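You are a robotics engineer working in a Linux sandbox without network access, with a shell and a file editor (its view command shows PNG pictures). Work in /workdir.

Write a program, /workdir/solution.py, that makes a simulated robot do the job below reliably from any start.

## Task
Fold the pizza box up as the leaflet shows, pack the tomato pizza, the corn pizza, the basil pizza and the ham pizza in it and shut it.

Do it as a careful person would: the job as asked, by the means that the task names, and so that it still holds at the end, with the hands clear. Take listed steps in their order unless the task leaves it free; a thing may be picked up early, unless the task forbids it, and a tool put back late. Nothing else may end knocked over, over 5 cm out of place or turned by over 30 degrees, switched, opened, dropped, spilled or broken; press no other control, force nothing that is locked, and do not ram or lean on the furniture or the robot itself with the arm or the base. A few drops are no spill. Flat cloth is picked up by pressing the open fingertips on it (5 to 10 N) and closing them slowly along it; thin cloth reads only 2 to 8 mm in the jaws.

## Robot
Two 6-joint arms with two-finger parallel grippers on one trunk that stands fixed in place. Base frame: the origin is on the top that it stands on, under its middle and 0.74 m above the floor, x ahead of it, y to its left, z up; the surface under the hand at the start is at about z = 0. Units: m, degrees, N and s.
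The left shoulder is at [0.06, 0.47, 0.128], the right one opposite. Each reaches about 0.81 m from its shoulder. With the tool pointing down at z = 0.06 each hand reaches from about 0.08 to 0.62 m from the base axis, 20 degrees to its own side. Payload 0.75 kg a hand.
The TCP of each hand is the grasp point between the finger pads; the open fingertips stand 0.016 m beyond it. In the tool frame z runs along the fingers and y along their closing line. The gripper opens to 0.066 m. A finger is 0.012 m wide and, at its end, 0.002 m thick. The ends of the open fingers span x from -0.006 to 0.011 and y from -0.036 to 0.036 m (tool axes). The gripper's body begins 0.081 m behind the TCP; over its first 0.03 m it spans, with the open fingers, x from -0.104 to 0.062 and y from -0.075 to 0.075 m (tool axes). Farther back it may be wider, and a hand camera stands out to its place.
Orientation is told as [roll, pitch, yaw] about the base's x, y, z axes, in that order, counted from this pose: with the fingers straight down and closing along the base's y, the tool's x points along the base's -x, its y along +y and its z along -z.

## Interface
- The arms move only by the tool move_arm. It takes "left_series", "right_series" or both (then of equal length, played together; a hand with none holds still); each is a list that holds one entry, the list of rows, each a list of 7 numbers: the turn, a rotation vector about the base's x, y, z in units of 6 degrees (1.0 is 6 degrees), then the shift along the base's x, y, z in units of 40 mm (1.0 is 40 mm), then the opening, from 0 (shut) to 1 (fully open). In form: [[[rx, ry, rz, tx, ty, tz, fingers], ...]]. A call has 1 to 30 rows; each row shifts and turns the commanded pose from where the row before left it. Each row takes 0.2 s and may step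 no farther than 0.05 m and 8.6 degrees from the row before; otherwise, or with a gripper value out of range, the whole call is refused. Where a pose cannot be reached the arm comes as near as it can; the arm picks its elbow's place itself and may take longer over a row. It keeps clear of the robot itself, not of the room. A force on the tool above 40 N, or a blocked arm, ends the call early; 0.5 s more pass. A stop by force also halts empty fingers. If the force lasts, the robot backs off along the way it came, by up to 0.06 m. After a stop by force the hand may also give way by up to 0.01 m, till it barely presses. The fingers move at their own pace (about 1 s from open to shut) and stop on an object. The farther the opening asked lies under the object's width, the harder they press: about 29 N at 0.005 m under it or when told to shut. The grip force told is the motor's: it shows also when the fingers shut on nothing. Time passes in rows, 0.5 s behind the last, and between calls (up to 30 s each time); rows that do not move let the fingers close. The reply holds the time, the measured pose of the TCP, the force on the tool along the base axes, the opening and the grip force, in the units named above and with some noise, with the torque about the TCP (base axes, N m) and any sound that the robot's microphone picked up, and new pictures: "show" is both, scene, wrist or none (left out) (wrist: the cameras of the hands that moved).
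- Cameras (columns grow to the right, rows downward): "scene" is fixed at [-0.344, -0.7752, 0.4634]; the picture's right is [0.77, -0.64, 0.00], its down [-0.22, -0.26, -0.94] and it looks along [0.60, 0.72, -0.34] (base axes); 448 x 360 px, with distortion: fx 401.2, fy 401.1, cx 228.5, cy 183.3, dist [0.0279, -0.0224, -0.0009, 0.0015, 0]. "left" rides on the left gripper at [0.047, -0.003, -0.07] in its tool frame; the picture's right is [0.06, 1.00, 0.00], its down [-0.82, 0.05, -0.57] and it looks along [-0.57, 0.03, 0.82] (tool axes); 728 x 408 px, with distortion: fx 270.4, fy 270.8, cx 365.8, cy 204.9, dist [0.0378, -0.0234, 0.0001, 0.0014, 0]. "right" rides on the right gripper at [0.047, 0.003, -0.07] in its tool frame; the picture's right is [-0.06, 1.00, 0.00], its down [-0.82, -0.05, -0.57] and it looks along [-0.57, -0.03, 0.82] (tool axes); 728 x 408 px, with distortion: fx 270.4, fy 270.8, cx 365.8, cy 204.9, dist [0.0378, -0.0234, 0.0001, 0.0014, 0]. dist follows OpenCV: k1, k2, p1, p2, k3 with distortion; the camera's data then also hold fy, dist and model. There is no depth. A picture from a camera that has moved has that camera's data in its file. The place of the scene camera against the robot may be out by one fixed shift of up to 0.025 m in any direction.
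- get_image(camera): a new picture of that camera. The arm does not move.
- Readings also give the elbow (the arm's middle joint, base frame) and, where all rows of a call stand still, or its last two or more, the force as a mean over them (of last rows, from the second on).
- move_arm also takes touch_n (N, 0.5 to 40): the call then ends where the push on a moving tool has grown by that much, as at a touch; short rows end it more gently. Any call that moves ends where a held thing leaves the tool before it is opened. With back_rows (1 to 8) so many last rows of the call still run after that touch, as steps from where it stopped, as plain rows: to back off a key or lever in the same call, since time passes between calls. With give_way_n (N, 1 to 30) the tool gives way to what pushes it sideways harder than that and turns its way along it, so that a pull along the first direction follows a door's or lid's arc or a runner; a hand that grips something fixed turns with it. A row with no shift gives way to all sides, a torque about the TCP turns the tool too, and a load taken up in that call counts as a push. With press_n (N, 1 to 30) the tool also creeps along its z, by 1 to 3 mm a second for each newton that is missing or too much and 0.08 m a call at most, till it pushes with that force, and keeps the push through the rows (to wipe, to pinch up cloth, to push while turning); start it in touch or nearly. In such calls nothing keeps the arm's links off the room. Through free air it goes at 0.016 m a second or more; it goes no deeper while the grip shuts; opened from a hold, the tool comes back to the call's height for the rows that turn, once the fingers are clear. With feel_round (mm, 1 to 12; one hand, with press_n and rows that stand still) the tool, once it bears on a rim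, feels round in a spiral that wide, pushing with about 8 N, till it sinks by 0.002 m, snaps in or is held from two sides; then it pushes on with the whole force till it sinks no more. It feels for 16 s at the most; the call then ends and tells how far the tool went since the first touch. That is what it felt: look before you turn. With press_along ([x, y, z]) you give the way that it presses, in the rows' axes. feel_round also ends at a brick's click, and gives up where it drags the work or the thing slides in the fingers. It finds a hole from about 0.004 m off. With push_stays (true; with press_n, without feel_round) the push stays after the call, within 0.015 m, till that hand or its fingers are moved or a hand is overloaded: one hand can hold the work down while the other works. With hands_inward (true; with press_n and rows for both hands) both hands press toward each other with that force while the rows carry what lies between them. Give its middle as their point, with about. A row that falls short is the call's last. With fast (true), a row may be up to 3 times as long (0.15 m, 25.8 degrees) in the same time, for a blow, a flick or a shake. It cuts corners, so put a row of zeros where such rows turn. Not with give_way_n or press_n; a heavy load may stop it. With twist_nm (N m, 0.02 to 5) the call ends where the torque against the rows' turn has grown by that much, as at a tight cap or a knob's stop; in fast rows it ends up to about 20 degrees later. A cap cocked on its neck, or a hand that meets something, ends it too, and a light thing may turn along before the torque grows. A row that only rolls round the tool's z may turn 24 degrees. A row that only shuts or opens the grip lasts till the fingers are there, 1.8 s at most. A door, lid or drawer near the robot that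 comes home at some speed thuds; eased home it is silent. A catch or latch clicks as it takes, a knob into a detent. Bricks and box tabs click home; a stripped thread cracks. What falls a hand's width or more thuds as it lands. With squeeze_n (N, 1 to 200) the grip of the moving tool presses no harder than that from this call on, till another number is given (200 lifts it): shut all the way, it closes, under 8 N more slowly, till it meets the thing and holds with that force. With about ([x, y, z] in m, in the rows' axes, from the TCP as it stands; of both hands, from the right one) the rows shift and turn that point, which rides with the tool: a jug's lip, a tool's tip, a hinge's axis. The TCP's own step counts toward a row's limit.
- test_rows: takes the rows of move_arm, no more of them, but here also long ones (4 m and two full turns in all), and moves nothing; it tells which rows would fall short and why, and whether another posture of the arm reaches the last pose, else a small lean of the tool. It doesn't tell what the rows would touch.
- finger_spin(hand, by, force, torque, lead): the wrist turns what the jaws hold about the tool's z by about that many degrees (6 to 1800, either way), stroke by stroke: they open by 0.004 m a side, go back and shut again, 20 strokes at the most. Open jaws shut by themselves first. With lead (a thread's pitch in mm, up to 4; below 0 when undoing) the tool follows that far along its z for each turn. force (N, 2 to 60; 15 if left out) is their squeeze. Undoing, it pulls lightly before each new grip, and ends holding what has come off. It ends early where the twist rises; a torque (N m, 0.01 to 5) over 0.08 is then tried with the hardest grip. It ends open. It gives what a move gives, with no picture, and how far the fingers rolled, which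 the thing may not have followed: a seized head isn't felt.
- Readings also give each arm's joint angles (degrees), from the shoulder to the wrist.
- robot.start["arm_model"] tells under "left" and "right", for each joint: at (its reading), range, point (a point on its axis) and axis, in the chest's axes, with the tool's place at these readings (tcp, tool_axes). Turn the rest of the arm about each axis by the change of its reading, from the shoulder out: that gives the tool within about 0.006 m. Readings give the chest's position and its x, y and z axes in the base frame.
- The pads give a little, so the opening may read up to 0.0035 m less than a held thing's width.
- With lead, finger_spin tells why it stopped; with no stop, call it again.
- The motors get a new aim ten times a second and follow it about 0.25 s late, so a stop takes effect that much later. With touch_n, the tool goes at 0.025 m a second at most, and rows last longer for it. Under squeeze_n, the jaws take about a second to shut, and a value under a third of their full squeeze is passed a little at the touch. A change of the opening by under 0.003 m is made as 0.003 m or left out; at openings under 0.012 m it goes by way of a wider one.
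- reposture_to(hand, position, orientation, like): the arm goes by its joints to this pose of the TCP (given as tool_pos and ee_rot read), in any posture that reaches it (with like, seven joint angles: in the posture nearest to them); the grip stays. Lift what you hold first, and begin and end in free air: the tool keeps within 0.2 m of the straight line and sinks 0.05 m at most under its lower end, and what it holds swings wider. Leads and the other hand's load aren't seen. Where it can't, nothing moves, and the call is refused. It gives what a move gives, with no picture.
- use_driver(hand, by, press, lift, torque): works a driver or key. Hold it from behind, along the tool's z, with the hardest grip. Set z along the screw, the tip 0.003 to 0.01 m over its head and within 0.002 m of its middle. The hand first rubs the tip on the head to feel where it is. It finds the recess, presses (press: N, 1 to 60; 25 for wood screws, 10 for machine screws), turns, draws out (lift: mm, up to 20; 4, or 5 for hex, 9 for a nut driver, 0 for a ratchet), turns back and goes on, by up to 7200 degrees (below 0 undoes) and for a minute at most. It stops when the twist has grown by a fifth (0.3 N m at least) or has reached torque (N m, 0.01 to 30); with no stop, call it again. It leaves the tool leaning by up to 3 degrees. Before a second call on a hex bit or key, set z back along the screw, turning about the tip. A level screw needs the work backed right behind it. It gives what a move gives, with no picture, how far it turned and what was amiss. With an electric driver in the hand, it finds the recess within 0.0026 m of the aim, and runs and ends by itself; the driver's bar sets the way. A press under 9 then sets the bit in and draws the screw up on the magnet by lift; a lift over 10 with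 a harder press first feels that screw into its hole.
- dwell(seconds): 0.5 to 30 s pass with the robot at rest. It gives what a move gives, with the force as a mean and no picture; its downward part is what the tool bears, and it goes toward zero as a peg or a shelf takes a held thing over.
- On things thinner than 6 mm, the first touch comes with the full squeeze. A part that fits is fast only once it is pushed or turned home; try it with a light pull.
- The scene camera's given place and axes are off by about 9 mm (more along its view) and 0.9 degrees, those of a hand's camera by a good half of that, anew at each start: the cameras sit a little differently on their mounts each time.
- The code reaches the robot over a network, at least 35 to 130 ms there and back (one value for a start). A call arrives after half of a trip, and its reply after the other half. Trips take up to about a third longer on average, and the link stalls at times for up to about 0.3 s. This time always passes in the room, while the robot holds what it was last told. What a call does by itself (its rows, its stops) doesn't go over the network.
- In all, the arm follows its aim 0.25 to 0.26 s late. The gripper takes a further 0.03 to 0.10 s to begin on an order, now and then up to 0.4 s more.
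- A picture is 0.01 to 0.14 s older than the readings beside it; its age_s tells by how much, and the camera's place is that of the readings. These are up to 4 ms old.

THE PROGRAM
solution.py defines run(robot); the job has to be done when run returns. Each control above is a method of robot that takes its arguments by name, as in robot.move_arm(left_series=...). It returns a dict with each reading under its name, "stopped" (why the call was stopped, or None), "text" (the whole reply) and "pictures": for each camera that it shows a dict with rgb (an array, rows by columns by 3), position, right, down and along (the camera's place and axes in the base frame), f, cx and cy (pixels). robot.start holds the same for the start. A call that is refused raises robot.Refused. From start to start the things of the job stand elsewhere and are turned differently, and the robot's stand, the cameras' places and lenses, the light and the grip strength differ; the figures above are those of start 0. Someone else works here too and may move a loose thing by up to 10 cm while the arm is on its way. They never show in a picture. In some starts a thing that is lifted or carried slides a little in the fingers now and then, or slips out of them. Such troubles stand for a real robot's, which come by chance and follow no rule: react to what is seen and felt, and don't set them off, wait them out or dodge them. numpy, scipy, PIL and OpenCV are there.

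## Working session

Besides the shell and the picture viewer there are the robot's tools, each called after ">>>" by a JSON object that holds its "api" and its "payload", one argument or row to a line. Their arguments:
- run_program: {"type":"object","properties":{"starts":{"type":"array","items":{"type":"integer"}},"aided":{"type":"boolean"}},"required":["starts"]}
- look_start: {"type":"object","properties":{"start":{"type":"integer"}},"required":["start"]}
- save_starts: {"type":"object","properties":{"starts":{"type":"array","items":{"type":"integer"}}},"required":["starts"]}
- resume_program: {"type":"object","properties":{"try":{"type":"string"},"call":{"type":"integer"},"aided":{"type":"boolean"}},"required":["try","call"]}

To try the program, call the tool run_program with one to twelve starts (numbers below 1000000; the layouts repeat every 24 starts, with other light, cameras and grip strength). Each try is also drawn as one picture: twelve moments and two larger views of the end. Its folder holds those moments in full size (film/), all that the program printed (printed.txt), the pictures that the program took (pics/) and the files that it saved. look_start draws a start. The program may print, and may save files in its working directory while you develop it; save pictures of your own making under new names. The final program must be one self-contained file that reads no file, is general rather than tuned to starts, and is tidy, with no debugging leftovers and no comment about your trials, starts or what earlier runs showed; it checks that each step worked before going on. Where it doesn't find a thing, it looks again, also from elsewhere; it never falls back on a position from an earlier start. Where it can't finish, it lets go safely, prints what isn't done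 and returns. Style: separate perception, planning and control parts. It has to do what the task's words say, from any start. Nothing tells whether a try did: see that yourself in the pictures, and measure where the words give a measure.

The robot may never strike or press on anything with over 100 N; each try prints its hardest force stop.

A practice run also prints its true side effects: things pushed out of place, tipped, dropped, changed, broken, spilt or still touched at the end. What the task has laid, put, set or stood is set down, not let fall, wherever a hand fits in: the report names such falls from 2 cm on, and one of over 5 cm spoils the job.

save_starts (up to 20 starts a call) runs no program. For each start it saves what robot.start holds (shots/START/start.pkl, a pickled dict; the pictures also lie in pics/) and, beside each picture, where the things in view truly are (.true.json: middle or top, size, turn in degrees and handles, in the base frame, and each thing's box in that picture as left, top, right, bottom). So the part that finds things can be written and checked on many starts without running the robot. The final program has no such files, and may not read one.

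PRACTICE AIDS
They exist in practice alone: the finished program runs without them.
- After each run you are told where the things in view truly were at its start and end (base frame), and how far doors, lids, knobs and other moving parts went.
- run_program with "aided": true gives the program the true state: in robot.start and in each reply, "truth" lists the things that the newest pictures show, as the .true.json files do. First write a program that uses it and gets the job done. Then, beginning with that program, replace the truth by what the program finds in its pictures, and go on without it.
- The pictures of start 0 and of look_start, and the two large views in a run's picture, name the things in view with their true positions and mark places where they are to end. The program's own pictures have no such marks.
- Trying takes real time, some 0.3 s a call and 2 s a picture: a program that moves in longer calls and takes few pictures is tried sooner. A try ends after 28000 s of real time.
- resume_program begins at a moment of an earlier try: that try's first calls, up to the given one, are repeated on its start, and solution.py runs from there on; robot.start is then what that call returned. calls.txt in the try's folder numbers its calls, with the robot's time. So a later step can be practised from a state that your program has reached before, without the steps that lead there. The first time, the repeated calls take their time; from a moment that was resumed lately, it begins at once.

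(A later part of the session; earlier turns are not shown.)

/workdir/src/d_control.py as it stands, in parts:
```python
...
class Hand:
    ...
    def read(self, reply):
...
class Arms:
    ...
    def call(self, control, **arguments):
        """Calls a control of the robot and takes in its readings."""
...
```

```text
truly, at the start (base frame, m): pizza box middle [0.179, 0.073, 0.002], turned 9.0 degrees; tomato pizza middle [0.021, -0.239, 0.021], turned -61.0 degrees; pizza box inside top [0.178, 0.074, 0.003], turned 9.0 degrees; corn pizza middle [0.062, -0.324, 0.021], turned 22.0 degrees; basil pizza middle [0.155, -0.279, 0.021], turned 118.0 degrees; ham pizza middle [0.115, -0.194, 0.021], turned -157.0 degrees; pizza box right front ear middle [0.308, -0.025, 0.002], turned to -0.0 degrees (shut 90.0, open 0.0); pizza box right side middle [0.289, 0.091, 0.002], turned to 0.0 degrees (shut 90.0, open 0.0); pizza box front wall middle [0.198, -0.042, 0.002], turned to -0.0 degrees (shut 90.0, open 0.0); pizza box wall top middle [0.203, -0.07, 0.002], turned to -0.0 degrees (shut 90.0, open 0.0); pizza box inner wall middle [0.207, -0.098, 0.002], turned to 0.0 degrees (shut 90.0, open 0.0); pizza box left front ear middle [0.088, -0.061, 0.002], turned to -0.0 degrees (shut 90.0, open 0.0); pizza box right back ear middle [0.27, 0.206, 0.002], turned to 0.0 degrees (shut 90.0, open 0.0); leaflet middle [0.485, 0.183, 0.133], turned -87.0 degrees; pizza box left side middle [0.069, 0.054, 0.002], turned to 0.0 degrees (shut 90.0, open 0.0); pizza box back wall middle [0.16, 0.188, 0.002], turned to -0.0 degrees (shut 90.0, open 0.0)
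truly, at the end (base frame, m): pizza box middle [0.179, 0.073, 0.002], turned 9.0 degrees; tomato pizza middle [0.018, -0.246, 0.021], turned -152.0 degrees; pizza box inside top [0.178, 0.074, 0.003], turned 9.0 degrees; corn pizza middle [0.066, -0.326, 0.021], turned 21.0 degrees; basil pizza middle [0.149, -0.275, 0.021], turned 25.0 degrees; ham pizza middle [0.113, -0.196, 0.021], turned 113.0 degrees; pizza box right lid wing middle [0.241, 0.318, 0.002], turned to 0.0 degrees (shut 90.0, open 0.0); pizza box lid middle [0.141, 0.298, 0.002], turned to 0.0 degrees (shut 90.0, open 0.0); pizza box lid flap middle [0.124, 0.403, 0.002], turned to 0.0 degrees (shut 90.0, open 0.0); pizza box right back ear middle [0.27, 0.206, 0.002], turned to 0.0 degrees (shut 90.0, open 0.0); wooden serving board middle [0.088, -0.257, 0.006], turned -64.0 degrees; pizza box back wall middle [0.16, 0.188, 0.002], turned to -0.0 degrees (shut 90.0, open 0.0); pizza box left lid wing middle [0.041, 0.285, 0.002], turned to 0.0 degrees (shut 90.0, open 0.0); leaflet middle [0.485, 0.183, 0.133], turned -87.0 degrees; pizza box inner wall middle [0.207, -0.098, 0.002], turned to 0.0 degrees (shut 90.0, open 0.0); pizza box left back ear middle [0.05, 0.169, 0.002], turned to 0.0 degrees (shut 90.0, open 0.0)
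truly, parts that move: pizza box right front ear turns from 90 (shut) to 0 (open) degrees: -0 at the start, -0 to -0 on the way, -0 at the end; pizza box right side turns from 90 (shut) to 0 (open) degrees: 0 at the start, 0 to 0 on the way, 0 at the end; pizza box front wall turns from 90 (shut) to 0 (open) degrees: -0 at the start, -0 to -0 on the way, -0 at the end; pizza box wall top turns from 90 (shut) to 0 (open) degrees: -0 at the start, -0 to -0 on the way, -0 at the end; pizza box inner wall turns from 90 (shut) to 0 (open) degrees: 0 at the start, 0 to 0 on the way, 0 at the end; pizza box left front ear turns from 90 (shut) to 0 (open) degrees: -0 at the start, -0 to -0 on the way, -0 at the end; pizza box right back ear turns from 90 (shut) to 0 (open) degrees: 0 at the start, 0 to 0 on the way, 0 at the end; pizza box left side turns from 90 (shut) to 0 (open) degrees: 0 at the start, 0 to 0 on the way, 0 at the end

start 187: the program ran to its end; ended at 440 s after 333 calls; force stops 0; side effects: none; picture: runs/116_start187/film.png
truly, at the start (base frame, m): pizza box middle [0.186, -0.108, 0.002], turned -177.0 degrees; tomato pizza middle [0.101, 0.175, 0.021], turned 89.0 degrees; pizza box inside top [0.186, -0.11, 0.003], turned -177.0 degrees; corn pizza middle [0.108, 0.269, 0.021], turned 172.0 degrees; basil pizza middle [0.004, 0.276, 0.021], turned -92.0 degrees; ham pizza middle [-0.003, 0.183, 0.021], turned -7.0 degrees; pizza box left front ear middle [0.291, 0.015, 0.002], turned to -0.0 degrees (shut 90.0, open 0.0); pizza box left side middle [0.297, -0.102, 0.002], turned to 0.0 degrees (shut 90.0, open 0.0); pizza box front wall middle [0.179, 0.008, 0.002], turned to -0.0 degrees (shut 90.0, open 0.0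); pizza box wall top middle [0.178, 0.037, 0.002], turned to -0.0 degrees (shut 90.0, open 0.0); pizza box inner wall middle [0.176, 0.064, 0.002], turned to 0.0 degrees (shut 90.0, open 0.0); pizza box right front ear middle [0.068, 0.003, 0.002], turned to -0.0 degrees (shut 90.0, open 0.0); pizza box left back ear middle [0.304, -0.218, 0.002], turned to 0.0 degrees (shut 90.0, open 0.0); pizza box right side middle [0.074, -0.115, 0.002], turned to 0.0 degrees (shut 90.0, open 0.0); pizza box back wall middle [0.192, -0.225, 0.002], turned to -0.0 degrees (shut 90.0, open 0.0); pizza box right back ear middle [0.081, -0.231, 0.002], turned to 0.0 degrees (shut 90.0, open 0.0)
truly, at the end (base frame, m): pizza box middle [0.186, -0.108, 0.002], turned -177.0 degrees; tomato pizza middle [0.106, 0.182, 0.021], turned -2.0 degrees; pizza box inside top [0.186, -0.11, 0.003], turned -177.0 degrees; corn pizza middle [0.119, 0.273, 0.021], turned 82.0 degrees; basil pizza middle [0.01, 0.278, 0.021], turned 178.0 degrees; ham pizza middle [-0.005, 0.183, 0.021], turned -8.0 degrees; pizza box lid middle [0.199, -0.336, 0.002], turned to 0.0 degrees (shut 90.0, open 0.0); pizza box left lid wing middle [0.3, -0.334, 0.002], turned to 0.0 degrees (shut 90.0, open 0.0); pizza box lid flap middle [0.205, -0.443, 0.002], turned to 0.0 degrees (shut 90.0, open 0.0); pizza box back wall middle [0.192, -0.225, 0.002], turned to -0.0 degrees (shut 90.0, open 0.0); pizza box right lid wing middle [0.097, -0.345, 0.002], turned to 0.0 degrees (shut 90.0, open 0.0); pizza box left back ear middle [0.304, -0.218, 0.002], turned to 0.0 degrees (shut 90.0, open 0.0); pizza box right back ear middle [0.081, -0.231, 0.002], turned to 0.0 degrees (shut 90.0, open 0.0); wooden serving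 board middle [0.052, 0.223, 0.006], turned 86.0 degrees; pizza box left side middle [0.297, -0.102, 0.002], turned to 0.0 degrees (shut 90.0, open 0.0); pizza box right side middle [0.074, -0.115, 0.002], turned to 0.0 degrees (shut 90.0, open 0.0)
truly, parts that move: pizza box left front ear turns from 90 (shut) to 0 (open) degrees: -0 at the start, -0 to -0 on the way, -0 at the end; pizza box left side turns from 90 (shut) to 0 (open) degrees: 0 at the start, 0 to 0 on the way, 0 at the end; pizza box front wall turns from 90 (shut) to 0 (open) degrees: -0 at the start, -0 to -0 on the way, -0 at the end; pizza box wall top turns from 90 (shut) to 0 (open) degrees: -0 at the start, -0 to -0 on the way, -0 at the end; pizza box inner wall turns from 90 (shut) to 0 (open) degrees: 0 at the start, 0 to 0 on the way, 0 at the end; pizza box right front ear turns from 90 (shut) to 0 (open) degrees: -0 at the start, -0 to -0 on the way, -0 at the end; pizza box left back ear turns from 90 (shut) to 0 (open) degrees: 0 at the start, 0 to 0 on the way, 0 at the end; pizza box right side turns from 90 (shut) to 0 (open) degrees: 0 at the start, 0 to 0 on the way, 0 at the end

start 188: the program ran to its end; ended at 478 s after 352 calls; force stops 0; side effects: none; picture: runs/116_start188/film.png
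truly, at the start (base frame, m): pizza box middle [0.255, -0.041, 0.002], turned -172.0 degrees; tomato pizza middle [0.202, 0.202, 0.021], turned 92.0 degrees; pizza box inside top [0.255, -0.042, 0.003], turned -172.0 degrees; corn pizza middle [0.204, 0.296, 0.021], turned 175.0 degrees; basil pizza middle [0.1, 0.298, 0.021], turned -89.0 degrees; ham pizza middle [0.098, 0.204, 0.021], turned -4.0 degrees; pizza box lid flap middle [0.302, -0.373, 0.002], turned to 0.0 degrees (shut 90.0, open 0.0); pizza box left lid wing middle [0.388, -0.256, 0.002], turned to 0.0 degrees (shut 90.0, open 0.0); wooden serving board middle [0.151, 0.25, 0.006], turned 89.0 degrees; pizza box lid middle [0.287, -0.267, 0.002], turned to -0.0 degrees (shut 90.0, open 0.0); pizza box inner wall middle [0.23, 0.131, 0.002], turned to -0.0 degrees (shut 90.0, open 0.0); pizza box right lid wing middle [0.187, -0.284, 0.002], turned to 0.0 degrees (shut 90.0, open 0.0); pizza box wall top middle [0.234, 0.103, 0.002], turned to -0.0 degrees (shut 90.0, open 0.0); pizza box left front ear middle [0.348, 0.091, 0.002], turned to -0.0 degrees (shut 90.0, open 0.0); pizza box front wall middle [0.238, 0.075, 0.002], turned to -0.0 degrees (shut 90.0, open 0.0); pizza box left back ear middle [0.381, -0.14, 0.002], turned to 0.0 degrees (shut 90.0, open 0.0)
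truly, at the end (base frame, m): pizza box middle [0.255, -0.044, 0.002], turned -172.0 degrees; tomato pizza middle [0.205, 0.201, 0.021], turned 2.0 degrees; pizza box inside top [0.255, -0.046, 0.003], turned -172.0 degrees; corn pizza middle [0.202, 0.296, 0.021], turned 87.0 degrees; basil pizza middle [0.102, 0.303, 0.021], turned -179.0 degrees; ham pizza middle [0.1, 0.206, 0.021], turned -94.0 degrees; pizza box lid flap middle [0.302, -0.376, 0.002], turned to 0.0 degrees (shut 90.0, open 0.0); pizza box right lid wing middle [0.187, -0.287, 0.002], turned to 0.0 degrees (shut 90.0, open 0.0); pizza box lid middle [0.287, -0.27, 0.002], turned to -0.0 degrees (shut 90.0, open 0.0); wooden serving board middle [0.151, 0.245, 0.006], turned 89.0 degrees; pizza box left lid wing middle [0.388, -0.259, 0.002], turned to -0.0 degrees (shut 90.0, open 0.0); pizza box back wall middle [0.271, -0.159, 0.002], turned to 0.0 degrees (shut 90.0, open 0.0); pizza box right back ear middle [0.161, -0.175, 0.002], turned to 0.0 degrees (shut 90.0, open 0.0); pizza box inner wall middle [0.231, 0.128, 0.002], turned to 0.0 degrees (shut 90.0, open 0.0); pizza box left back ear middle [0.382, -0.143, 0.002], turned to 0.0 degrees (shut 90.0, open 0.0); pizza box wall top middle [0.235, 0.1, 0.002], turned to 0.0 degrees (shut 90.0, open 0.0)
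truly, parts that move: pizza box lid flap turns from 90 (shut) to 0 (open) degrees: 0 at the start, 0 to 0 on the way, 0 at the end; pizza box left lid wing turns from 90 (shut) to 0 (open) degrees: 0 at the start, 0 to 0 on the way, -0 at the end; pizza box lid turns from 90 (shut) to 0 (open) degrees: -0 at the start, -0 to -0 on the way, -0 at the end; pizza box inner wall turns from 90 (shut) to 0 (open) degrees: -0 at the start, -0 to -0 on the way, 0 at the end; pizza box right lid wing turns from 90 (shut) to 0 (open) degrees: 0 at the start, 0 to 0 on the way, 0 at the end; pizza box wall top turns from 90 (shut) to 0 (open) degrees: -0 at the start, -0 to -0 on the way, 0 at the end; pizza box left front ear turns from 90 (shut) to 0 (open) degrees: -0 at the start, -0 to -0 on the way, 0 at the end; pizza box front wall turns from 90 (shut) to 0 (open) degrees: -0 at the start, -0 to -0 on the way, -0 at the end

start 189: the program ran to its end; ended at 485 s after 368 calls; force stops 0; side effects: none; picture: runs/116_start189/film.png
truly, at the start (base frame, m): pizza box middle [0.191, -0.072, 0.002], turned -171.0 degrees; tomato pizza middle [0.15, 0.199, 0.021], turned 81.0 degrees; pizza box inside top [0.192, -0.074, 0.003], turned -171.0 degrees; corn pizza middle [0.169, 0.291, 0.021], turned 164.0 degrees; basil pizza middle [0.067, 0.313, 0.021], turned -100.0 degrees; ham pizza middle [0.048, 0.221, 0.021], turned -15.0 degrees; pizza box left front ear middle [0.284, 0.061, 0.002], turned to -0.0 degrees (shut 90.0, open 0.0); pizza box left side middle [0.302, -0.055, 0.002], turned to 0.0 degrees (shut 90.0, open 0.0); pizza box front wall middle [0.173, 0.043, 0.002], turned to -0.0 degrees (shut 90.0, open 0.0); pizza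 box wall top middle [0.169, 0.071, 0.002], turned to -0.0 degrees (shut 90.0, open 0.0); pizza box inner wall middle [0.165, 0.099, 0.002], turned to 0.0 degrees (shut 90.0, open 0.0); pizza box left back ear middle [0.319, -0.17, 0.002], turned to 0.0 degrees (shut 90.0, open 0.0); pizza box back wall middle [0.209, -0.188, 0.002], turned to -0.0 degrees (shut 90.0, open 0.0); pizza box right front ear middle [0.063, 0.027, 0.002], turned to -0.0 degrees (shut 90.0, open 0.0); pizza box right side middle [0.081, -0.089, 0.002], turned to 0.0 degrees (shut 90.0, open 0.0); pizza box right back ear middle [0.099, -0.204, 0.002], turned to 0.0 degrees (shut 90.0, open 0.0)
truly, at the end (base frame, m): pizza box middle [0.191, -0.072, 0.002], turned -171.0 degrees; tomato pizza middle [0.153, 0.204, 0.021], turned -7.0 degrees; pizza box inside top [0.192, -0.074, 0.003], turned -171.0 degrees; corn pizza middle [0.168, 0.295, 0.021], turned 74.0 degrees; basil pizza middle [0.076, 0.307, 0.021], turned 81.0 degrees; ham pizza middle [0.051, 0.223, 0.021], turned -106.0 degrees; pizza box lid flap middle [0.243, -0.403, 0.002], turned to 0.0 degrees (shut 90.0, open 0.0); pizza box lid middle [0.226, -0.298, 0.002], turned to 0.0 degrees (shut 90.0, open 0.0); pizza box left lid wing middle [0.327, -0.286, 0.002], turned to 0.0 degrees (shut 90.0, open 0.0); pizza box right lid wing middle [0.126, -0.317, 0.002], turned to 0.0 degrees (shut 90.0, open 0.0); wooden serving board middle [0.109, 0.255, 0.006], turned 78.0 degrees; pizza box back wall middle [0.209, -0.188, 0.002], turned to -0.0 degrees (shut 90.0, open 0.0); pizza box left back ear middle [0.319, -0.17, 0.002], turned to 0.0 degrees (shut 90.0, open 0.0); pizza box right back ear middle [0.099, -0.204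, 0.002], turned to 0.0 degrees (shut 90.0, open 0.0); pizza box inner wall middle [0.165, 0.099, 0.002], turned to 0.0 degrees (shut 90.0, open 0.0); pizza box wall top middle [0.169, 0.071, 0.002], turned to -0.0 degrees (shut 90.0, open 0.0)
truly, parts that move: pizza box left front ear turns from 90 (shut) to 0 (open) degrees: -0 at the start, -0 to -0 on the way, -0 at the end; pizza box left side turns from 90 (shut) to 0 (open) degrees: 0 at the start, 0 to 0 on the way, 0 at the end; pizza box front wall turns from 90 (shut) to 0 (open) degrees: -0 at the start, -0 to -0 on the way, -0 at the end; pizza box wall top turns from 90 (shut) to 0 (open) degrees: -0 at the start, -0 to -0 on the way, -0 at the end; pizza box inner wall turns from 90 (shut) to 0 (open) degrees: 0 at the start, 0 to 0 on the way, 0 at the end; pizza box left back ear turns from 90 (shut) to 0 (open) degrees: 0 at the start, 0 to 0 on the way, 0 at the end; pizza box back wall turns from 90 (shut) to 0 (open) degrees: -0 at the start, -0 to -0 on the way, -0 at the end; pizza box right front ear turns from 90 (shut) to 0 (open) degrees: -0 at the start, -0 to -0 on the way, -0 at the end

start 190: the program ran to its end; ended at 468 s after 358 calls; force stops 0; side effects: none; picture: runs/116_start190/film.png
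truly, at the start (base frame, m): pizza box middle [0.197, -0.107, 0.002], turned 177.0 degrees; tomato pizza middle [0.225, 0.19, 0.021], turned 96.0 degrees; pizza box inside top [0.197, -0.109, 0.003], turned 177.0 degrees; corn pizza middle [0.22, 0.284, 0.021], turned 179.0 degrees; basil pizza middle [0.116, 0.279, 0.021], turned -85.0 degrees; ham pizza middle [0.121, 0.185, 0.021], turned 0.0 degrees; pizza box left front ear middle [0.314, 0.004, 0.002], turned to -0.0 degrees (shut 90.0, open 0.0); pizza box front wall middle [0.203, 0.009, 0.002], turned to -0.0 degrees (shut 90.0, open 0.0); pizza box wall top middle [0.204, 0.038, 0.002], turned to -0.0 degrees (shut 90.0, open 0.0); pizza box inner wall middle [0.205, 0.065, 0.002], turned to 0.0 degrees (shut 90.0, open 0.0); pizza box left side middle [0.309, -0.113, 0.002], turned to 0.0 degrees (shut 90.0, open 0.0); pizza box right front ear middle [0.091, 0.015, 0.002], turned to -0.0 degrees (shut 90.0, open 0.0); pizza box right side middle [0.085, -0.102, 0.002], turned to 0.0 degrees (shut 90.0, open 0.0); pizza box left back ear middle [0.303, -0.229, 0.002], turned to 0.0 degrees (shut 90.0, open 0.0); wooden serving board middle [0.17, 0.235, 0.006], turned 93.0 degrees; pizza box back wall middle [0.191, -0.224, 0.002], turned to -0.0 degrees (shut 90.0, open 0.0)
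truly, at the end (base frame, m): pizza box middle [0.197, -0.107, 0.002], turned 177.0 degrees; tomato pizza middle [0.228, 0.194, 0.021], turned 5.0 degrees; pizza box inside top [0.197, -0.109, 0.003], turned 177.0 degrees; corn pizza middle [0.219, 0.29, 0.021], turned 90.0 degrees; basil pizza middle [0.123, 0.282, 0.021], turned -174.0 degrees; ham pizza middle [0.123, 0.185, 0.021], turned -90.0 degrees; pizza box left lid wing middle [0.287, -0.344, 0.002], turned to 0.0 degrees (shut 90.0, open 0.0); pizza box lid middle [0.186, -0.335, 0.002], turned to 0.0 degrees (shut 90.0, open 0.0); pizza box lid flap middle [0.181, -0.442, 0.002], turned to 0.0 degrees (shut 90.0, open 0.0); wooden serving board middle [0.172, 0.234, 0.006], turned 93.0 degrees; pizza box back wall middle [0.191, -0.224, 0.002], turned to -0.0 degrees (shut 90.0, open 0.0); pizza box left back ear middle [0.303, -0.229, 0.002], turned to 0.0 degrees (shut 90.0, open 0.0); pizza box right lid wing middle [0.084, -0.334, 0.002], turned to 0.0 degrees (shut 90.0, open 0.0); pizza box right back ear middle [0.08, -0.218, 0.002], turned to 0.0 degrees (shut 90.0, open 0.0); pizza box left side middle [0.309, -0.113, 0.002], turned to 0.0 degrees (shut 90.0, open 0.0); pizza box inner wall middle [0.205, 0.065, 0.002], turned to 0.0 degrees (shut 90.0, open 0.0)
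truly, parts that move: pizza box left front ear turns from 90 (shut) to 0 (open) degrees: -0 at the start, -0 to -0 on the way, -0 at the end; pizza box front wall turns from 90 (shut) to 0 (open) degrees: -0 at the start, -0 to -0 on the way, -0 at the end; pizza box wall top turns from 90 (shut) to 0 (open) degrees: -0 at the start, -0 to -0 on the way, -0 at the end; pizza box inner wall turns from 90 (shut) to 0 (open) degrees: 0 at the start, 0 to 0 on the way, 0 at the end; pizza box left side turns from 90 (shut) to 0 (open) degrees: 0 at the start, 0 to 0 on the way, 0 at the end; pizza box right front ear turns from 90 (shut) to 0 (open) degrees: -0 at the start, -0 to -0 on the way, -0 at the end; pizza box right side turns from 90 (shut) to 0 (open) degrees: 0 at the start, 0 to 0 on the way, 0 at the end; pizza box left back ear turns from 90 (shut) to 0 (open) degrees: 0 at the start, 0 to 0 on the way, 0 at the end

start 191: the program ran to its end; ended at 452 s after 350 calls; force stops 0; side effects: none; picture: runs/116_start191/film.png
truly, at the start (base frame, m): pizza box middle [0.16, -0.071, 0.002], turned -179.0 degrees; tomato pizza middle [0.192, 0.24, 0.021], turned 123.0 degrees; pizza box inside top [0.16, -0.072, 0.003], turned -179.0 degrees; corn pizza middle [0.145, 0.322, 0.021], turned -154.0 degrees; basil pizza middle [0.055, 0.269, 0.021], turned -58.0 degrees; ham pizza middle [0.102, 0.188, 0.021], turned 27.0 degrees; pizza box left front ear middle [0.271, 0.048, 0.002], turned to -0.0 degrees (shut 90.0, open 0.0); pizza box left side middle [0.272, -0.069, 0.002], turned to 0.0 degrees (shut 90.0, open 0.0); pizza box front wall middle [0.159, 0.046, 0.002], turned to -0.0 degrees (shut 90.0, open 0.0);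 pizza box wall top middle [0.159, 0.075, 0.002], turned to -0.0 degrees (shut 90.0, open 0.0); pizza box inner wall middle [0.159, 0.103, 0.002], turned to 0.0 degrees (shut 90.0, open 0.0); pizza box left back ear middle [0.273, -0.186, 0.002], turned to 0.0 degrees (shut 90.0, open 0.0); pizza box back wall middle [0.162, -0.187, 0.002], turned to -0.0 degrees (shut 90.0, open 0.0); pizza box right front ear middle [0.048, 0.046, 0.002], turned to -0.0 degrees (shut 90.0, open 0.0); pizza box right side middle [0.049, -0.072, 0.002], turned to 0.0 degrees (shut 90.0, open 0.0); wooden serving board middle [0.124, 0.255, 0.006], turned 120.0 degrees
truly, at the end (base frame, m): pizza box middle [0.16, -0.071, 0.002], turned -179.0 degrees; tomato pizza middle [0.189, 0.24, 0.021], turned 33.0 degrees; pizza box inside top [0.16, -0.072, 0.003], turned -179.0 degrees; corn pizza middle [0.143, 0.322, 0.021], turned 114.0 degrees; basil pizza middle [0.059, 0.275, 0.021], turned -149.0 degrees; ham pizza middle [0.102, 0.189, 0.021], turned -65.0 degrees; pizza box left lid wing middle [0.264, -0.301, 0.002], turned to 0.0 degrees (shut 90.0, open 0.0); pizza box lid flap middle [0.164, -0.406, 0.002], turned to 0.0 degrees (shut 90.0, open 0.0); pizza box lid middle [0.163, -0.299, 0.002], turned to 0.0 degrees (shut 90.0, open 0.0); wooden serving board middle [0.126, 0.252, 0.006], turned 120.0 degrees; pizza box left back ear middle [0.273, -0.186, 0.002], turned to 0.0 degrees (shut 90.0, open 0.0); pizza box back wall middle [0.162, -0.187, 0.002], turned to -0.0 degrees (shut 90.0, open 0.0); pizza box right lid wing middle [0.061, -0.303, 0.002], turned to 0.0 degrees (shut 90.0, open 0.0); pizza box right back ear middle [0.05, -0.188, 0.002], turned to 0.0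 degrees (shut 90.0, open 0.0); pizza box inner wall middle [0.159, 0.102, 0.002], turned to 0.0 degrees (shut 90.0, open 0.0); pizza box wall top middle [0.159, 0.074, 0.002], turned to 0.0 degrees (shut 90.0, open 0.0)
truly, parts that move: pizza box left front ear turns from 90 (shut) to 0 (open) degrees: -0 at the start, -0 to -0 on the way, -0 at the end; pizza box left side turns from 90 (shut) to 0 (open) degrees: 0 at the start, 0 to 0 on the way, 0 at the end; pizza box front wall turns from 90 (shut) to 0 (open) degrees: -0 at the start, -0 to -0 on the way, -0 at the end; pizza box wall top turns from 90 (shut) to 0 (open) degrees: -0 at the start, -0 to -0 on the way, 0 at the end; pizza box inner wall turns from 90 (shut) to 0 (open) degrees: 0 at the start, 0 to 0 on the way, 0 at the end; pizza box left back ear turns from 90 (shut) to 0 (open) degrees: 0 at the start, 0 to 0 on the way, 0 at the end; pizza box back wall turns from 90 (shut) to 0 (open) degrees: -0 at the start, -0 to -0 on the way, -0 at the end; pizza box right front ear turns from 90 (shut) to 0 (open) degrees: -0 at the start, -0 to -0 on the way, -0 at the end

start 192: the program ran to its end; ended at 443 s after 332 calls; force stops 0; side effects: none; picture: runs/116_start192/film.png
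truly, at the start (base frame, m): pizza box middle [0.188, 0.071, 0.002], turned 29.0 degrees; tomato pizza middle [0.112, -0.203, 0.021], turned -85.0 degrees; pizza box inside top [0.187, 0.072, 0.003], turned 29.0 degrees; corn pizza middle [0.115, -0.297, 0.021], turned -2.0 degrees; basil pizza middle [0.219, -0.292, 0.021], turned 94.0 degrees; ham pizza middle [0.215, -0.198, 0.021], turned 179.0 degrees; wooden serving board middle [0.165, -0.247, 0.006], turned -88.0 degrees; pizza box right lid wing middle [0.164, 0.322, 0.002], turned to 0.0 degrees (shut 90.0, open 0.0); pizza box right back ear middle [0.229, 0.227, 0.002], turned to 0.0 degrees (shut 90.0, open 0.0); leaflet middle [0.462, 0.102, 0.133], turned -88.0 degrees; pizza box inner wall middle [0.272, -0.081, 0.002], turned to 0.0 degrees (shut 90.0, open 0.0); pizza box right side middle [0.285, 0.125, 0.002], turned to 0.0 degrees (shut 90.0, open 0.0); pizza box wall top middle [0.258, -0.056, 0.002], turned to -0.0 degrees (shut 90.0, open 0.0); pizza box left front ear middle [0.148, -0.086, 0.002], turned to -0.0 degrees (shut 90.0, open 0.0); pizza box lid middle [0.077, 0.27, 0.002], turned to 0.0 degrees (shut 90.0, open 0.0)
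truly, at the end (base frame, m): pizza box middle [0.188, 0.071, 0.002], turned 29.0 degrees; tomato pizza middle [0.108, -0.208, 0.021], turned -175.0 degrees; pizza box inside top [0.187, 0.072, 0.003], turned 29.0 degrees; corn pizza middle [0.105, -0.303, 0.021], turned -93.0 degrees; basil pizza middle [0.215, -0.289, 0.021], turned 4.0 degrees; ham pizza middle [0.212, -0.2, 0.021], turned 88.0 degrees; pizza box right lid wing middle [0.164, 0.322, 0.002], turned to 0.0 degrees (shut 90.0, open 0.0); wooden serving board middle [0.167, -0.246, 0.006], turned -88.0 degrees; pizza box right back ear middle [0.229, 0.227, 0.002], turned to 0.0 degrees (shut 90.0, open 0.0); pizza box lid middle [0.077, 0.27, 0.002], turned to 0.0 degrees (shut 90.0, open 0.0); pizza box lid flap middle [0.025, 0.364, 0.002], turned to 0.0 degrees (shut 90.0, open 0.0); pizza box back wall middle [0.131, 0.173, 0.002], turned to -0.0 degrees (shut 90.0, open 0.0); pizza box right side middle [0.285, 0.125, 0.002], turned to 0.0 degrees (shut 90.0, open 0.0); pizza box inner wall middle [0.272, -0.081, 0.002], turned to 0.0 degrees (shut 90.0, open 0.0); leaflet middle [0.462, 0.102, 0.133], turned -88.0 degrees; pizza box left front ear middle [0.148, -0.086, 0.002], turned to -0.0 degrees (shut 90.0, open 0.0)
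truly, parts that move: pizza box right lid wing turns from 90 (shut) to 0 (open) degrees: 0 at the start, 0 to 0 on the way, 0 at the end; pizza box right back ear turns from 90 (shut) to 0 (open) degrees: 0 at the start, 0 to 0 on the way, 0 at the end; pizza box inner wall turns from 90 (shut) to 0 (open) degrees: 0 at the start, 0 to 0 on the way, 0 at the end; pizza box right side turns from 90 (shut) to 0 (open) degrees: 0 at the start, 0 to 0 on the way, 0 at the end; pizza box wall top turns from 90 (shut) to 0 (open) degrees: -0 at the start, -0 to -0 on the way, -0 at the end; pizza box left front ear turns from 90 (shut) to 0 (open) degrees: -0 at the start, -0 to -0 on the way, -0 at the end; pizza box lid turns from 90 (shut) to 0 (open) degrees: 0 at the start, 0 to 0 on the way, 0 at the end; pizza box back wall turns from 90 (shut) to 0 (open) degrees: -0 at the start, -0 to -0 on the way, -0 at the end

start 194: the program ran to its end; ended at 454 s after 336 calls; force stops 1, the hardest at 50 N; side effects: none; picture: runs/116_start194/film.png
truly, at the start (base frame, m): pizza box middle [0.205, -0.076, 0.002], turned -174.0 degrees; tomato pizza middle [0.135, 0.206, 0.021], turned 120.0 degrees; pizza box inside top [0.205, -0.078, 0.003], turned -174.0 degrees; corn pizza middle [0.092, 0.29, 0.021], turned -157.0 degrees; basil pizza middle [0.0, 0.242, 0.021], turned -61.0 degrees; ham pizza middle [0.042, 0.159, 0.021], turned 24.0 degrees; pizza box left front ear middle [0.304, 0.052, 0.002], turned to -0.0 degrees (shut 90.0, open 0.0); pizza box left side middle [0.316, -0.065, 0.002], turned to 0.0 degrees (shut 90.0, open 0.0); pizza box front wall middle [0.193, 0.04, 0.002], turned to -0.0 degrees (shut 90.0, open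 0.0); pizza box wall top middle [0.19, 0.068, 0.002], turned to -0.0 degrees (shut 90.0, open 0.0); pizza box inner wall middle [0.187, 0.096, 0.002], turned to 0.0 degrees (shut 90.0, open 0.0); pizza box left back ear middle [0.328, -0.18, 0.002], turned to 0.0 degrees (shut 90.0, open 0.0); pizza box back wall middle [0.217, -0.192, 0.002], turned to -0.0 degrees (shut 90.0, open 0.0); pizza box right front ear middle [0.082, 0.029, 0.002], turned to -0.0 degrees (shut 90.0, open 0.0); pizza box right side middle [0.094, -0.088, 0.002], turned to 0.0 degrees (shut 90.0, open 0.0); pizza box right back ear middle [0.106, -0.203, 0.002], turned to 0.0 degrees (shut 90.0, open 0.0)
truly, at the end (base frame, m): pizza box middle [0.205, -0.076, 0.002], turned -174.0 degrees; tomato pizza middle [0.13, 0.208, 0.021], turned 31.0 degrees; pizza box inside top [0.205, -0.078, 0.003], turned -174.0 degrees; corn pizza middle [0.093, 0.29, 0.021], turned -66.0 degrees; basil pizza middle [0.002, 0.248, 0.021], turned -149.0 degrees; ham pizza middle [0.041, 0.161, 0.021], turned -65.0 degrees; pizza box lid middle [0.229, -0.303, 0.002], turned to 0.0 degrees (shut 90.0, open 0.0); pizza box lid flap middle [0.24, -0.41, 0.002], turned to 0.0 degrees (shut 90.0, open 0.0); pizza box left lid wing middle [0.33, -0.296, 0.002], turned to 0.0 degrees (shut 90.0, open 0.0); pizza box right lid wing middle [0.128, -0.317, 0.002], turned to 0.0 degrees (shut 90.0, open 0.0); pizza box back wall middle [0.217, -0.192, 0.002], turned to -0.0 degrees (shut 90.0, open 0.0); pizza box left back ear middle [0.328, -0.18, 0.002], turned to 0.0 degrees (shut 90.0, open 0.0); pizza box right back ear middle [0.106, -0.203, 0.002], turned to 0.0 degrees (shut 90.0, open 0.0); wooden serving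 board middle [0.066, 0.222, 0.006], turned 117.0 degrees; pizza box inner wall middle [0.187, 0.096, 0.002], turned to 0.0 degrees (shut 90.0, open 0.0); pizza box wall top middle [0.19, 0.068, 0.002], turned to -0.0 degrees (shut 90.0, open 0.0)
truly, parts that move: pizza box left front ear turns from 90 (shut) to 0 (open) degrees: -0 at the start, -0 to -0 on the way, -0 at the end; pizza box left side turns from 90 (shut) to 0 (open) degrees: 0 at the start, 0 to 0 on the way, 0 at the end; pizza box front wall turns from 90 (shut) to 0 (open) degrees: -0 at the start, -0 to -0 on the way, -0 at the end; pizza box wall top turns from 90 (shut) to 0 (open) degrees: -0 at the start, -0 to -0 on the way, -0 at the end; pizza box inner wall turns from 90 (shut) to 0 (open) degrees: 0 at the start, 0 to 0 on the way, 0 at the end; pizza box left back ear turns from 90 (shut) to 0 (open) degrees: 0 at the start, 0 to 0 on the way, 0 at the end; pizza box back wall turns from 90 (shut) to 0 (open) degrees: -0 at the start, -0 to -0 on the way, -0 at the end; pizza box right front ear turns from 90 (shut) to 0 (open) degrees: -0 at the start, -0 to -0 on the way, -0 at the end

start 195: the program ran to its end; ended at 443 s after 332 calls; force stops 0; side effects: none; picture: runs/116_start195/film.png
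truly, at the start (base frame, m): pizza box middle [0.203, 0.104, 0.002], turned 10.0 degrees; tomato pizza middle [0.141, -0.17, 0.021], turned -85.0 degrees; pizza box inside top [0.203, 0.106, 0.003], turned 10.0 degrees; corn pizza middle [0.144, -0.264, 0.021], turned -2.0 degrees; basil pizza middle [0.248, -0.26, 0.021], turned 94.0 degrees; ham pizza middle [0.245, -0.166, 0.021], turned 179.0 degrees; leaflet middle [0.474, 0.061, 0.133], turned -84.0 degrees; pizza box right front ear middle [0.334, 0.009, 0.002], turned to -0.0 degrees (shut 90.0, open 0.0); pizza box right side middle [0.313, 0.124, 0.002], turned to 0.0 degrees (shut 90.0, open 0.0); pizza box front wall middle [0.224, -0.011, 0.002], turned to -0.0 degrees (shut 90.0, open 0.0); pizza box wall top middle [0.229, -0.039, 0.002], turned to -0.0 degrees (shut 90.0, open 0.0); pizza box inner wall middle [0.234, -0.066, 0.002], turned to 0.0 degrees (shut 90.0, open 0.0); pizza box right back ear middle [0.292, 0.239, 0.002], turned to 0.0 degrees (shut 90.0, open 0.0); pizza box left front ear middle [0.115, -0.032, 0.002], turned to -0.0 degrees (shut 90.0, open 0.0); pizza box back wall middle [0.182, 0.219, 0.002], turned to -0.0 degrees (shut 90.0, open 0.0); pizza box left side middle [0.093, 0.084, 0.002], turned to 0.0 degrees (shut 90.0, open 0.0)
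truly, at the end (base frame, m): pizza box middle [0.203, 0.104, 0.002], turned 10.0 degrees; tomato pizza middle [0.142, -0.173, 0.021], turned -176.0 degrees; pizza box inside top [0.203, 0.106, 0.003], turned 10.0 degrees; corn pizza middle [0.144, -0.267, 0.021], turned -90.0 degrees; basil pizza middle [0.252, -0.261, 0.021], turned 2.0 degrees; ham pizza middle [0.249, -0.168, 0.021], turned 88.0 degrees; pizza box right lid wing middle [0.261, 0.35, 0.002], turned to 0.0 degrees (shut 90.0, open 0.0); pizza box lid middle [0.162, 0.329, 0.002], turned to 0.0 degrees (shut 90.0, open 0.0); pizza box lid flap middle [0.142, 0.434, 0.002], turned to 0.0 degrees (shut 90.0, open 0.0); pizza box right back ear middle [0.292, 0.239, 0.002], turned to 0.0 degrees (shut 90.0, open 0.0); wooden serving board middle [0.195, -0.214, 0.006], turned -88.0 degrees; pizza box back wall middle [0.182, 0.219, 0.002], turned to -0.0 degrees (shut 90.0, open 0.0); pizza box left lid wing middle [0.061, 0.313, 0.002], turned to 0.0 degrees (shut 90.0, open 0.0); pizza box left back ear middle [0.072, 0.198, 0.002], turned to 0.0 degrees (shut 90.0, open 0.0); pizza box right side middle [0.313, 0.124, 0.002], turned to 0.0 degrees (shut 90.0, open 0.0); pizza box inner wall middle [0.234, -0.066, 0.002], turned to 0.0 degrees (shut 90.0, open 0.0)
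truly, parts that move: pizza box right front ear turns from 90 (shut) to 0 (open) degrees: -0 at the start, -0 to -0 on the way, -0 at the end; pizza box right side turns from 90 (shut) to 0 (open) degrees: 0 at the start, 0 to 0 on the way, 0 at the end; pizza box front wall turns from 90 (shut) to 0 (open) degrees: -0 at the start, -0 to -0 on the way, -0 at the end; pizza box wall top turns from 90 (shut) to 0 (open) degrees: -0 at the start, -0 to -0 on the way, -0 at the end; pizza box inner wall turns from 90 (shut) to 0 (open) degrees: 0 at the start, 0 to 0 on the way, 0 at the end; pizza box right back ear turns from 90 (shut) to 0 (open) degrees: 0 at the start, 0 to 0 on the way, 0 at the end; pizza box left front ear turns from 90 (shut) to 0 (open) degrees: -0 at the start, -0 to -0 on the way, -0 at the end; pizza box back wall turns from 90 (shut) to 0 (open) degrees: -0 at the start, -0 to -0 on the way, -0 at the end
```

```bash
cd /workdir && python3 - <<'EOF'
import re,glob,numpy as np
P=[];L=[];R=[]
for d in sorted(glob.glob('runs/116_*')):
    t=open(d+'/log.txt').read()
    p=np.array(re.findall(r'ground ([-\d.]+) \(exp (\d+), (\d+) steps, miss ([-\d.]+) f ([-\d]+)\) h ([-\d.]+) side ([\d.]+) w ([\d.]+)/([\d.]+)',t),float)
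    l=np.array(re.findall(r'lifted w ([\d.]+)/([\d.]+)',t),float)
    r=np.array(re.findall(r'release c\d+ z ([-\d.]+) miss ([-\d.]+) w ([\d.]+)/([\d.]+) fz ([-\d]+)',t),float)
    rg=lambda a:'%.1f..%.1f'%(a.min(),a.max())
    print(d[-3:],len(p),'ground',rg(p[:,0]),'exp',set(p[:,1].astype(int).tolist()),'steps',rg(p[:,2]),'f',rg(p[:,4]),'h',rg(p[:,5]),'side',rg(p[:,6]),'w',rg(p[:,7]),'N',rg(p[:,8]),'| lift',rg(l[:,0]),rg(l[:,1]),'| rel',rg(r[:,2]),rg(r[:,3]))
EOF
grep -E "FAIL|call|holds" runs/116_*/log.txt | cut -c1-330; grep -B8 -A6 "call " runs/116_start194/log.txt | cut -c1-200 | head -40
```

```text
184 12 ground 11.1..12.3 exp {12} steps 4.0..4.0 f 14.0..30.0 h -0.2..6.0 side 0.4..3.7 w 48.6..52.7 N 1.2..3.3 | lift 48.6..51.8 1.2..3.5 | rel 48.8..51.8 0.6..3.5
185 12 ground 9.7..11.1 exp {12} steps 4.0..5.0 f 8.0..22.0 h -0.1..5.0 side 1.1..4.1 w 45.8..52.1 N 1.0..3.7 | lift 46.1..52.1 1.1..4.6 | rel 46.2..52.1 1.1..4.7
186 12 ground 11.3..12.6 exp {12} steps 3.0..4.0 f 15.0..37.0 h -0.2..4.6 side 0.4..3.1 w 44.7..52.2 N 1.4..4.3 | lift 46.0..50.5 1.6..5.2 | rel 46.5..50.5 1.6..4.7
187 12 ground 12.2..13.1 exp {12} steps 3.0..4.0 f 11.0..36.0 h 0.2..3.6 side 0.5..4.0 w 47.8..50.5 N 1.4..3.5 | lift 48.3..50.5 1.8..3.7 | rel 48.3..50.5 1.9..3.4
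188 12 ground 11.2..11.8 exp {12} steps 4.0..4.0 f 11.0..35.0 h 0.6..5.5 side 1.0..5.6 w 46.9..50.2 N 0.6..3.6 | lift 45.5..50.2 1.7..4.8 | rel 45.5..49.9 2.0..8.3
189 12 ground 11.0..11.5 exp {12} steps 4.0..4.0 f 12.0..31.0 h -0.0..6.1 side 0.6..3.2 w 47.0..51.0 N 1.8..4.2 | lift 47.0..51.0 1.6..4.1 | rel 47.0..51.0 1.9..4.0
190 12 ground 10.3..11.3 exp {12} steps 4.0..5.0 f 11.0..25.0 h 0.6..5.7 side 1.0..4.7 w 47.7..52.1 N 0.8..8.1 | lift 47.7..52.1 1.1..3.4 | rel 47.7..52.1 1.4..3.8
191 12 ground 10.8..12.1 exp {12} steps 4.0..4.0 f 10.0..32.0 h 0.4..3.1 side 0.6..2.8 w 45.5..51.0 N 2.0..9.6 | lift 46.3..49.9 2.0..5.1 | rel 46.3..49.9 2.0..4.5
192 12 ground 11.0..12.0 exp {12} steps 4.0..4.0 f 12.0..26.0 h 0.1..3.6 side 0.2..2.5 w 47.8..51.3 N 1.7..6.1 | lift 47.8..51.3 1.1..3.8 | rel 47.8..51.3 1.3..3.7
194 11 ground 11.1..12.8 exp {12} steps 3.0..4.0 f 13.0..22.0 h 0.1..5.4 side 0.3..3.8 w 44.8..51.8 N 0.5..4.2 | lift 29.0..50.4 0.0..5.4 | rel 29.0..50.8 0.0..4.3
195 12 ground 10.8..11.4 exp {12} steps 4.0..4.0 f 7.0..25.0 h 0.0..6.2 side 0.4..5.9 w 47.2..50.2 N 2.2..4.3 | lift 47.2..50.0 1.3..4.2 | rel 47.2..50.2 1.9..4.2
209 12 ground 10.1..11.3 exp {12} steps 4.0..4.0 f 7.0..18.0 h 0.3..5.4 side 0.4..3.5 w 46.2..54.2 N 1.9..4.7 | lift 30.6..50.5 0.0..5.3 | rel 30.6..50.5 0.0..4.8
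runs/116_start186/log.txt:  [call 58] right hand would fall short: row 8 (row 8: the arm would meet the robot's body; short by 0.015 m and 0.0 degrees; no clear posture reaches the last pose from here; it does with the tool turned by [-6.0, -14.0, 0.0] degrees about the base axes)
runs/116_start186/log.txt:  [call 59] right hand would fall short: row 6, 7, 8 (row 6: the arm would meet the robot's body; short by 0.015 m and 0.0 degrees; no clear posture reaches the last pose from here; it does with the tool turned by [-28.0, -11.0, 0.0] degrees about the base axes)
runs/116_start186/log.txt:  [call 60] right hand would fall short: row 5, 6, 7, 8 (row 5: the arm would meet the robot's body; short by 0.006 m and 0.0 degrees; no clear posture reaches the last pose from here)
runs/116_start186/log.txt:  [call 65] right hand would fall short: row 8 (row 8: the arm would meet the robot's body; short by 0.016 m and 0.0 degrees; no clear posture reaches the last pose from here; it does with the tool turned by [-6.0, -14.0, 0.0] degrees about the base axes)
runs/116_start186/log.txt:  [call 66] right hand would fall short: row 5, 6, 7, 8 (row 5: the arm would meet the robot's body; short by 0.004 m and 0.0 degrees; no clear posture reaches the last pose from here; it does with the tool turned by [-27.0, 12.0, 0.0] degrees about the base axes)
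runs/116_start186/log.txt:  [call 67] right hand would fall short: row 5, 6, 7, 8 (row 5: the arm would meet the robot's body; short by 0.01 m and 0.0 degrees; no clear posture reaches the last pose from here)
runs/116_start186/log.txt:  [call 162] right hand would fall short: row 8 (row 8: the arm would meet the robot's body; short by 0.016 m and 0.0 degrees; no clear posture reaches the last pose from here; it does with the tool turned by [-6.0, -14.0, 0.0] degrees about the base axes)
runs/116_start186/log.txt:  [call 163] right hand would fall short: row 6, 7, 8 (row 6: the arm would meet the robot's body; short by 0.018 m and 0.0 degrees; no clear posture reaches the last pose from here; it does with the tool turned by [-27.0, 12.0, 0.0] degrees about the base axes)
runs/116_start186/log.txt:  [call 164] right hand would fall short: row 5, 6, 7, 8 (row 5: the arm would meet the robot's body; short by 0.009 m and 0.0 degrees; no clear posture reaches the last pose from here)
runs/116_start186/log.txt:  [call 169] right hand would fall short: row 8 (row 8: the arm would meet the robot's body; short by 0.018 m and 0.0 degrees; no clear posture reaches the last pose from here; it does with the tool turned by [-6.0, -14.0, 0.0] degrees about the base axes)
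runs/116_start186/log.txt:  [call 170] right hand would fall short: row 5, 6, 7, 8 (row 5: the arm would meet the robot's body; short by 0.005 m and 0.0 degrees; no clear posture reaches the last pose from here)
runs/116_start186/log.txt:  [call 171] right hand would fall short: row 5, 6, 7, 8 (row 5: the arm would meet the robot's body; short by 0.011 m and 0.0 degrees; no clear posture reaches the last pose from here)
runs/116_start186/log.txt:  [call 273] right hand would fall short: row 8 (row 8: the arm would meet the robot's body; short by 0.016 m and 0.0 degrees; no clear posture reaches the last pose from here; it does with the tool turned by [-6.0, -14.0, 0.0] degrees about the base axes)
runs/116_start186/log.txt:  [call 274] right hand would fall short: row 6, 7, 8 (row 6: the arm would meet the robot's body; short by 0.018 m and 0.0 degrees; no clear posture reaches the last pose from here; it does with the tool turned by [-28.0, -11.0, 0.0] degrees about the base axes)
runs/116_start186/log.txt:  [call 275] right hand would fall short: row 5, 6, 7, 8 (row 5: the arm would meet the robot's body; short by 0.009 m and 0.0 degrees; no clear posture reaches the last pose from here)
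runs/116_start186/log.txt:  [call 280] right hand would fall short: row 7, 8 (row 7: the arm would meet the robot's body; short by 0.003 m and 0.0 degrees; no clear posture reaches the last pose from here; it does with the tool turned by [-6.0, -14.0, 0.0] degrees about the base axes)
runs/116_start186/log.txt:  [call 281] right hand would fall short: row 5, 6, 7, 8 (row 5: the arm would meet the robot's body; short by 0.005 m and 0.0 degrees; no clear posture reaches the last pose from here; it does with the tool turned by [-27.0, 12.0, 0.0] degrees about the base axes)
runs/116_start186/log.txt:  [call 282] right hand would fall short: row 5, 6, 7, 8 (row 5: the arm would meet the robot's body; short by 0.011 m and 0.0 degrees; no clear posture reaches the last pose from here)
runs/116_start189/log.txt:  [call 111] left hand would fall short: row 7, 8 (row 7: the arm would meet the robot's body; short by 0.003 m and 0.0 degrees; no clear posture reaches the last pose from here; it does with the tool turned by [3.0, 15.0, 0.0] degrees about the base axes)
runs/116_start189/log.txt:  [call 112] left hand would fall short: row 7, 8 (row 7: the arm would meet the robot's body; short by 0.011 m and 0.0 degrees; no clear posture reaches the last pose from here; it does with the tool turned by [15.0, -3.0, 0.0] degrees about the base axes)
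runs/116_start194/log.txt:    holds False F tip [ -73.7 -374.9   50.3] miss [1.7 2.4 0.3] [-0.3 -0.2 -0. ] w 29.0 0.0 f [-0.4  0.5  0.5]
runs/116_start194/log.txt:  [call 272] stops so far: 1, the hardest at 50 N | stopped in row 2 (left hand): the force on the tool passed its limit at 50 N (the readings are from after the stop)
runs/116_start194/log.txt:!! FAILED Stopped('stopped in row 2 (left hand): the force on the tool passed its limit at 50 N (the readings are from after the stop); the commanded pose is now the measured one')
runs/116_start209/log.txt:    holds False F tip [  87.8 -432.4   50.9] miss [ 0.8 -2.5  0.9] [-0.1  0.2 -0.3] w 30.6 0.0 f [-1.1 -0.5 -0.7]
  pick c226 ground 12.3 (exp 12, 4 steps, miss 3.8 f 15) h 2.8 side 2.7 w 50.0/2.4
  lifted w 50.0/2.2
  release c231 z 15.6 miss 0.3 w 50.0/2.6 fz -0
 pizza 16 c236 tomato at [ -45. -290.   30.] score 1.68 err [2. 1. 1.] -1 tilt 0
  pick c250 ground 11.5 (exp 12, 4 steps, miss 3.0 f 18) h 1.6 side 1.9 w 44.8/0.5
  lifted w 44.8/5.4
  release c258 z 14.5 miss 0.0 w 44.8/4.0 fz 1
 pizza 17 c263 corn at [ -74. -378.   32.] score 1.92 err [3. 1. 3.] -1 tilt 0
  [call 272] stops so far: 1, the hardest at 50 N | stopped in row 2 (left hand): the force on the tool passed its limit at 50 N (the readings are from after the stop)
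!! FAILED Stopped('stopped in row 2 (left hand): the force on the tool passed its limit at 50 N (the readings are from after the stop); the commanded pose is now the measured one')
 pizza 18 c286 basil at [-171. -341.   28.] score 1.88 err [ 1.  1. -1.] -1 tilt 0
  pick c300 ground 12.3 (exp 12, 4 steps, miss 3.8 f 18) h 2.1 side 1.4 w 50.0/1.9
  lifted w 50.0/1.9
  release c308 z 15.1 miss -0.2 w 50.0/1.9 fz 1
 pizza 19 c313 ham at [-140. -251.   30.] score 1.97 err [ 1. -0.  1.] 0 tilt 0
```

```bash
cd /workdir && python3 - <<'EOF'
import re,glob,numpy as np
rows=[]
for d in sorted(glob.glob('runs/116_*')):
    t=open(d+'/log.txt').read()
    for m in re.finditer(r'pizza \d+ c\d+ (\w+) [^\n]*err \[([^\]]*)\][^\n]*\n(?:  \[call[^\n]*\n)*  pick c\d+ ground ([-\d.]+) \(exp \d+, \d+ steps, miss [-\d.]+ f ([-\d]+)\) h ([-\d.]+) side ([\d.]+) w ([\d.]+)/([\d.]+)\n  lifted w ([\d.]+)/([\d.]+)\n(?:[^\n]*\n){0,3}?  release c\d+ z ([-\d.]+) miss ([-\d.]+) w ([\d.]+)/([\d.]+)',t):
        g=m.groups(); v=[float(x) for x in g[2:]]; rows.append(v)
        if v[5]>5.5 or v[7]>5.5 or v[11]>5.5 or v[6]<45.5: print(d[-3:],g[0],g[1],'ground %.1f f %.0f h %.1f side %.1f grip %.1f/%.1f lift %.1f/%.1f z %.1f miss %.1f rel %.1f/%.1f'%tuple(v))
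r=np.array(rows); print(len(r))
for lo,hi in ((-1,1),(1,2),(2,3),(3,4),(4,7)):
    k=(r[:,2]>=lo)&(r[:,2]<hi); print(lo,hi,k.sum(),'slips',(r[k,6]<40).sum(),'w',r[k,6][r[k,6]>40].mean().round(1),'N',r[k,7].mean().round(1),'max',r[k][:,[5,7,11]].max())
print(np.histogram(r[:,7],[0,.5,1.5,2,2.5,3,3.5,4,4.5,5,6,10]))
EOF
```

```text
188 basil -7. -1.  1. ground 11.2 f 33 h 4.2 side 5.6 grip 50.2/1.7 lift 50.2/1.7 z 11.4 miss -2.8 rel 49.3/8.3
190 ham  1. -0. -1. ground 11.1 f 14 h 4.1 side 2.1 grip 47.7/8.1 lift 47.7/3.4 z 15.2 miss 1.1 rel 47.7/3.8
191 ham -1.  1.  1. ground 11.3 f 11 h 2.9 side 1.9 grip 45.5/9.6 lift 46.3/5.1 z 14.5 miss 0.2 rel 46.3/4.4
192 corn  9. -2.  3. ground 11.8 f 24 h 0.1 side 1.3 grip 49.1/6.1 lift 48.8/3.2 z 14.4 miss -0.4 rel 48.8/3.2
194 corn 3. 2. 3. ground 11.4 f 22 h 0.1 side 0.8 grip 51.8/2.7 lift 29.0/0.0 z 50.3 miss 0.3 rel 29.0/0.0
194 tomato 2. 1. 1. ground 11.5 f 18 h 1.6 side 1.9 grip 44.8/0.5 lift 44.8/5.4 z 14.5 miss 0.0 rel 44.8/4.0
209 corn -4. -3.  1. ground 10.3 f 14 h 0.3 side 3.4 grip 54.2/2.2 lift 30.6/0.0 z 50.9 miss 0.9 rel 30.6/0.0
143
-1 1 34 slips 2 w 48.6 N 2.8 max 6.1
1 2 32 slips 0 w 49.0 N 2.7 max 5.4
2 3 35 slips 0 w 49.2 N 2.6 max 9.6
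3 4 16 slips 0 w 49.1 N 2.8 max 4.8
4 7 26 slips 0 w 48.6 N 3.1 max 8.3
(array([ 2,  7, 16, 34, 27, 17, 22, 11,  3,  4,  0]), array([ 0. ,  0.5,  1.5,  2. ,  2.5,  3. ,  3.5,  4. ,  4.5,  5. ,  6. ,
       10. ]))
```

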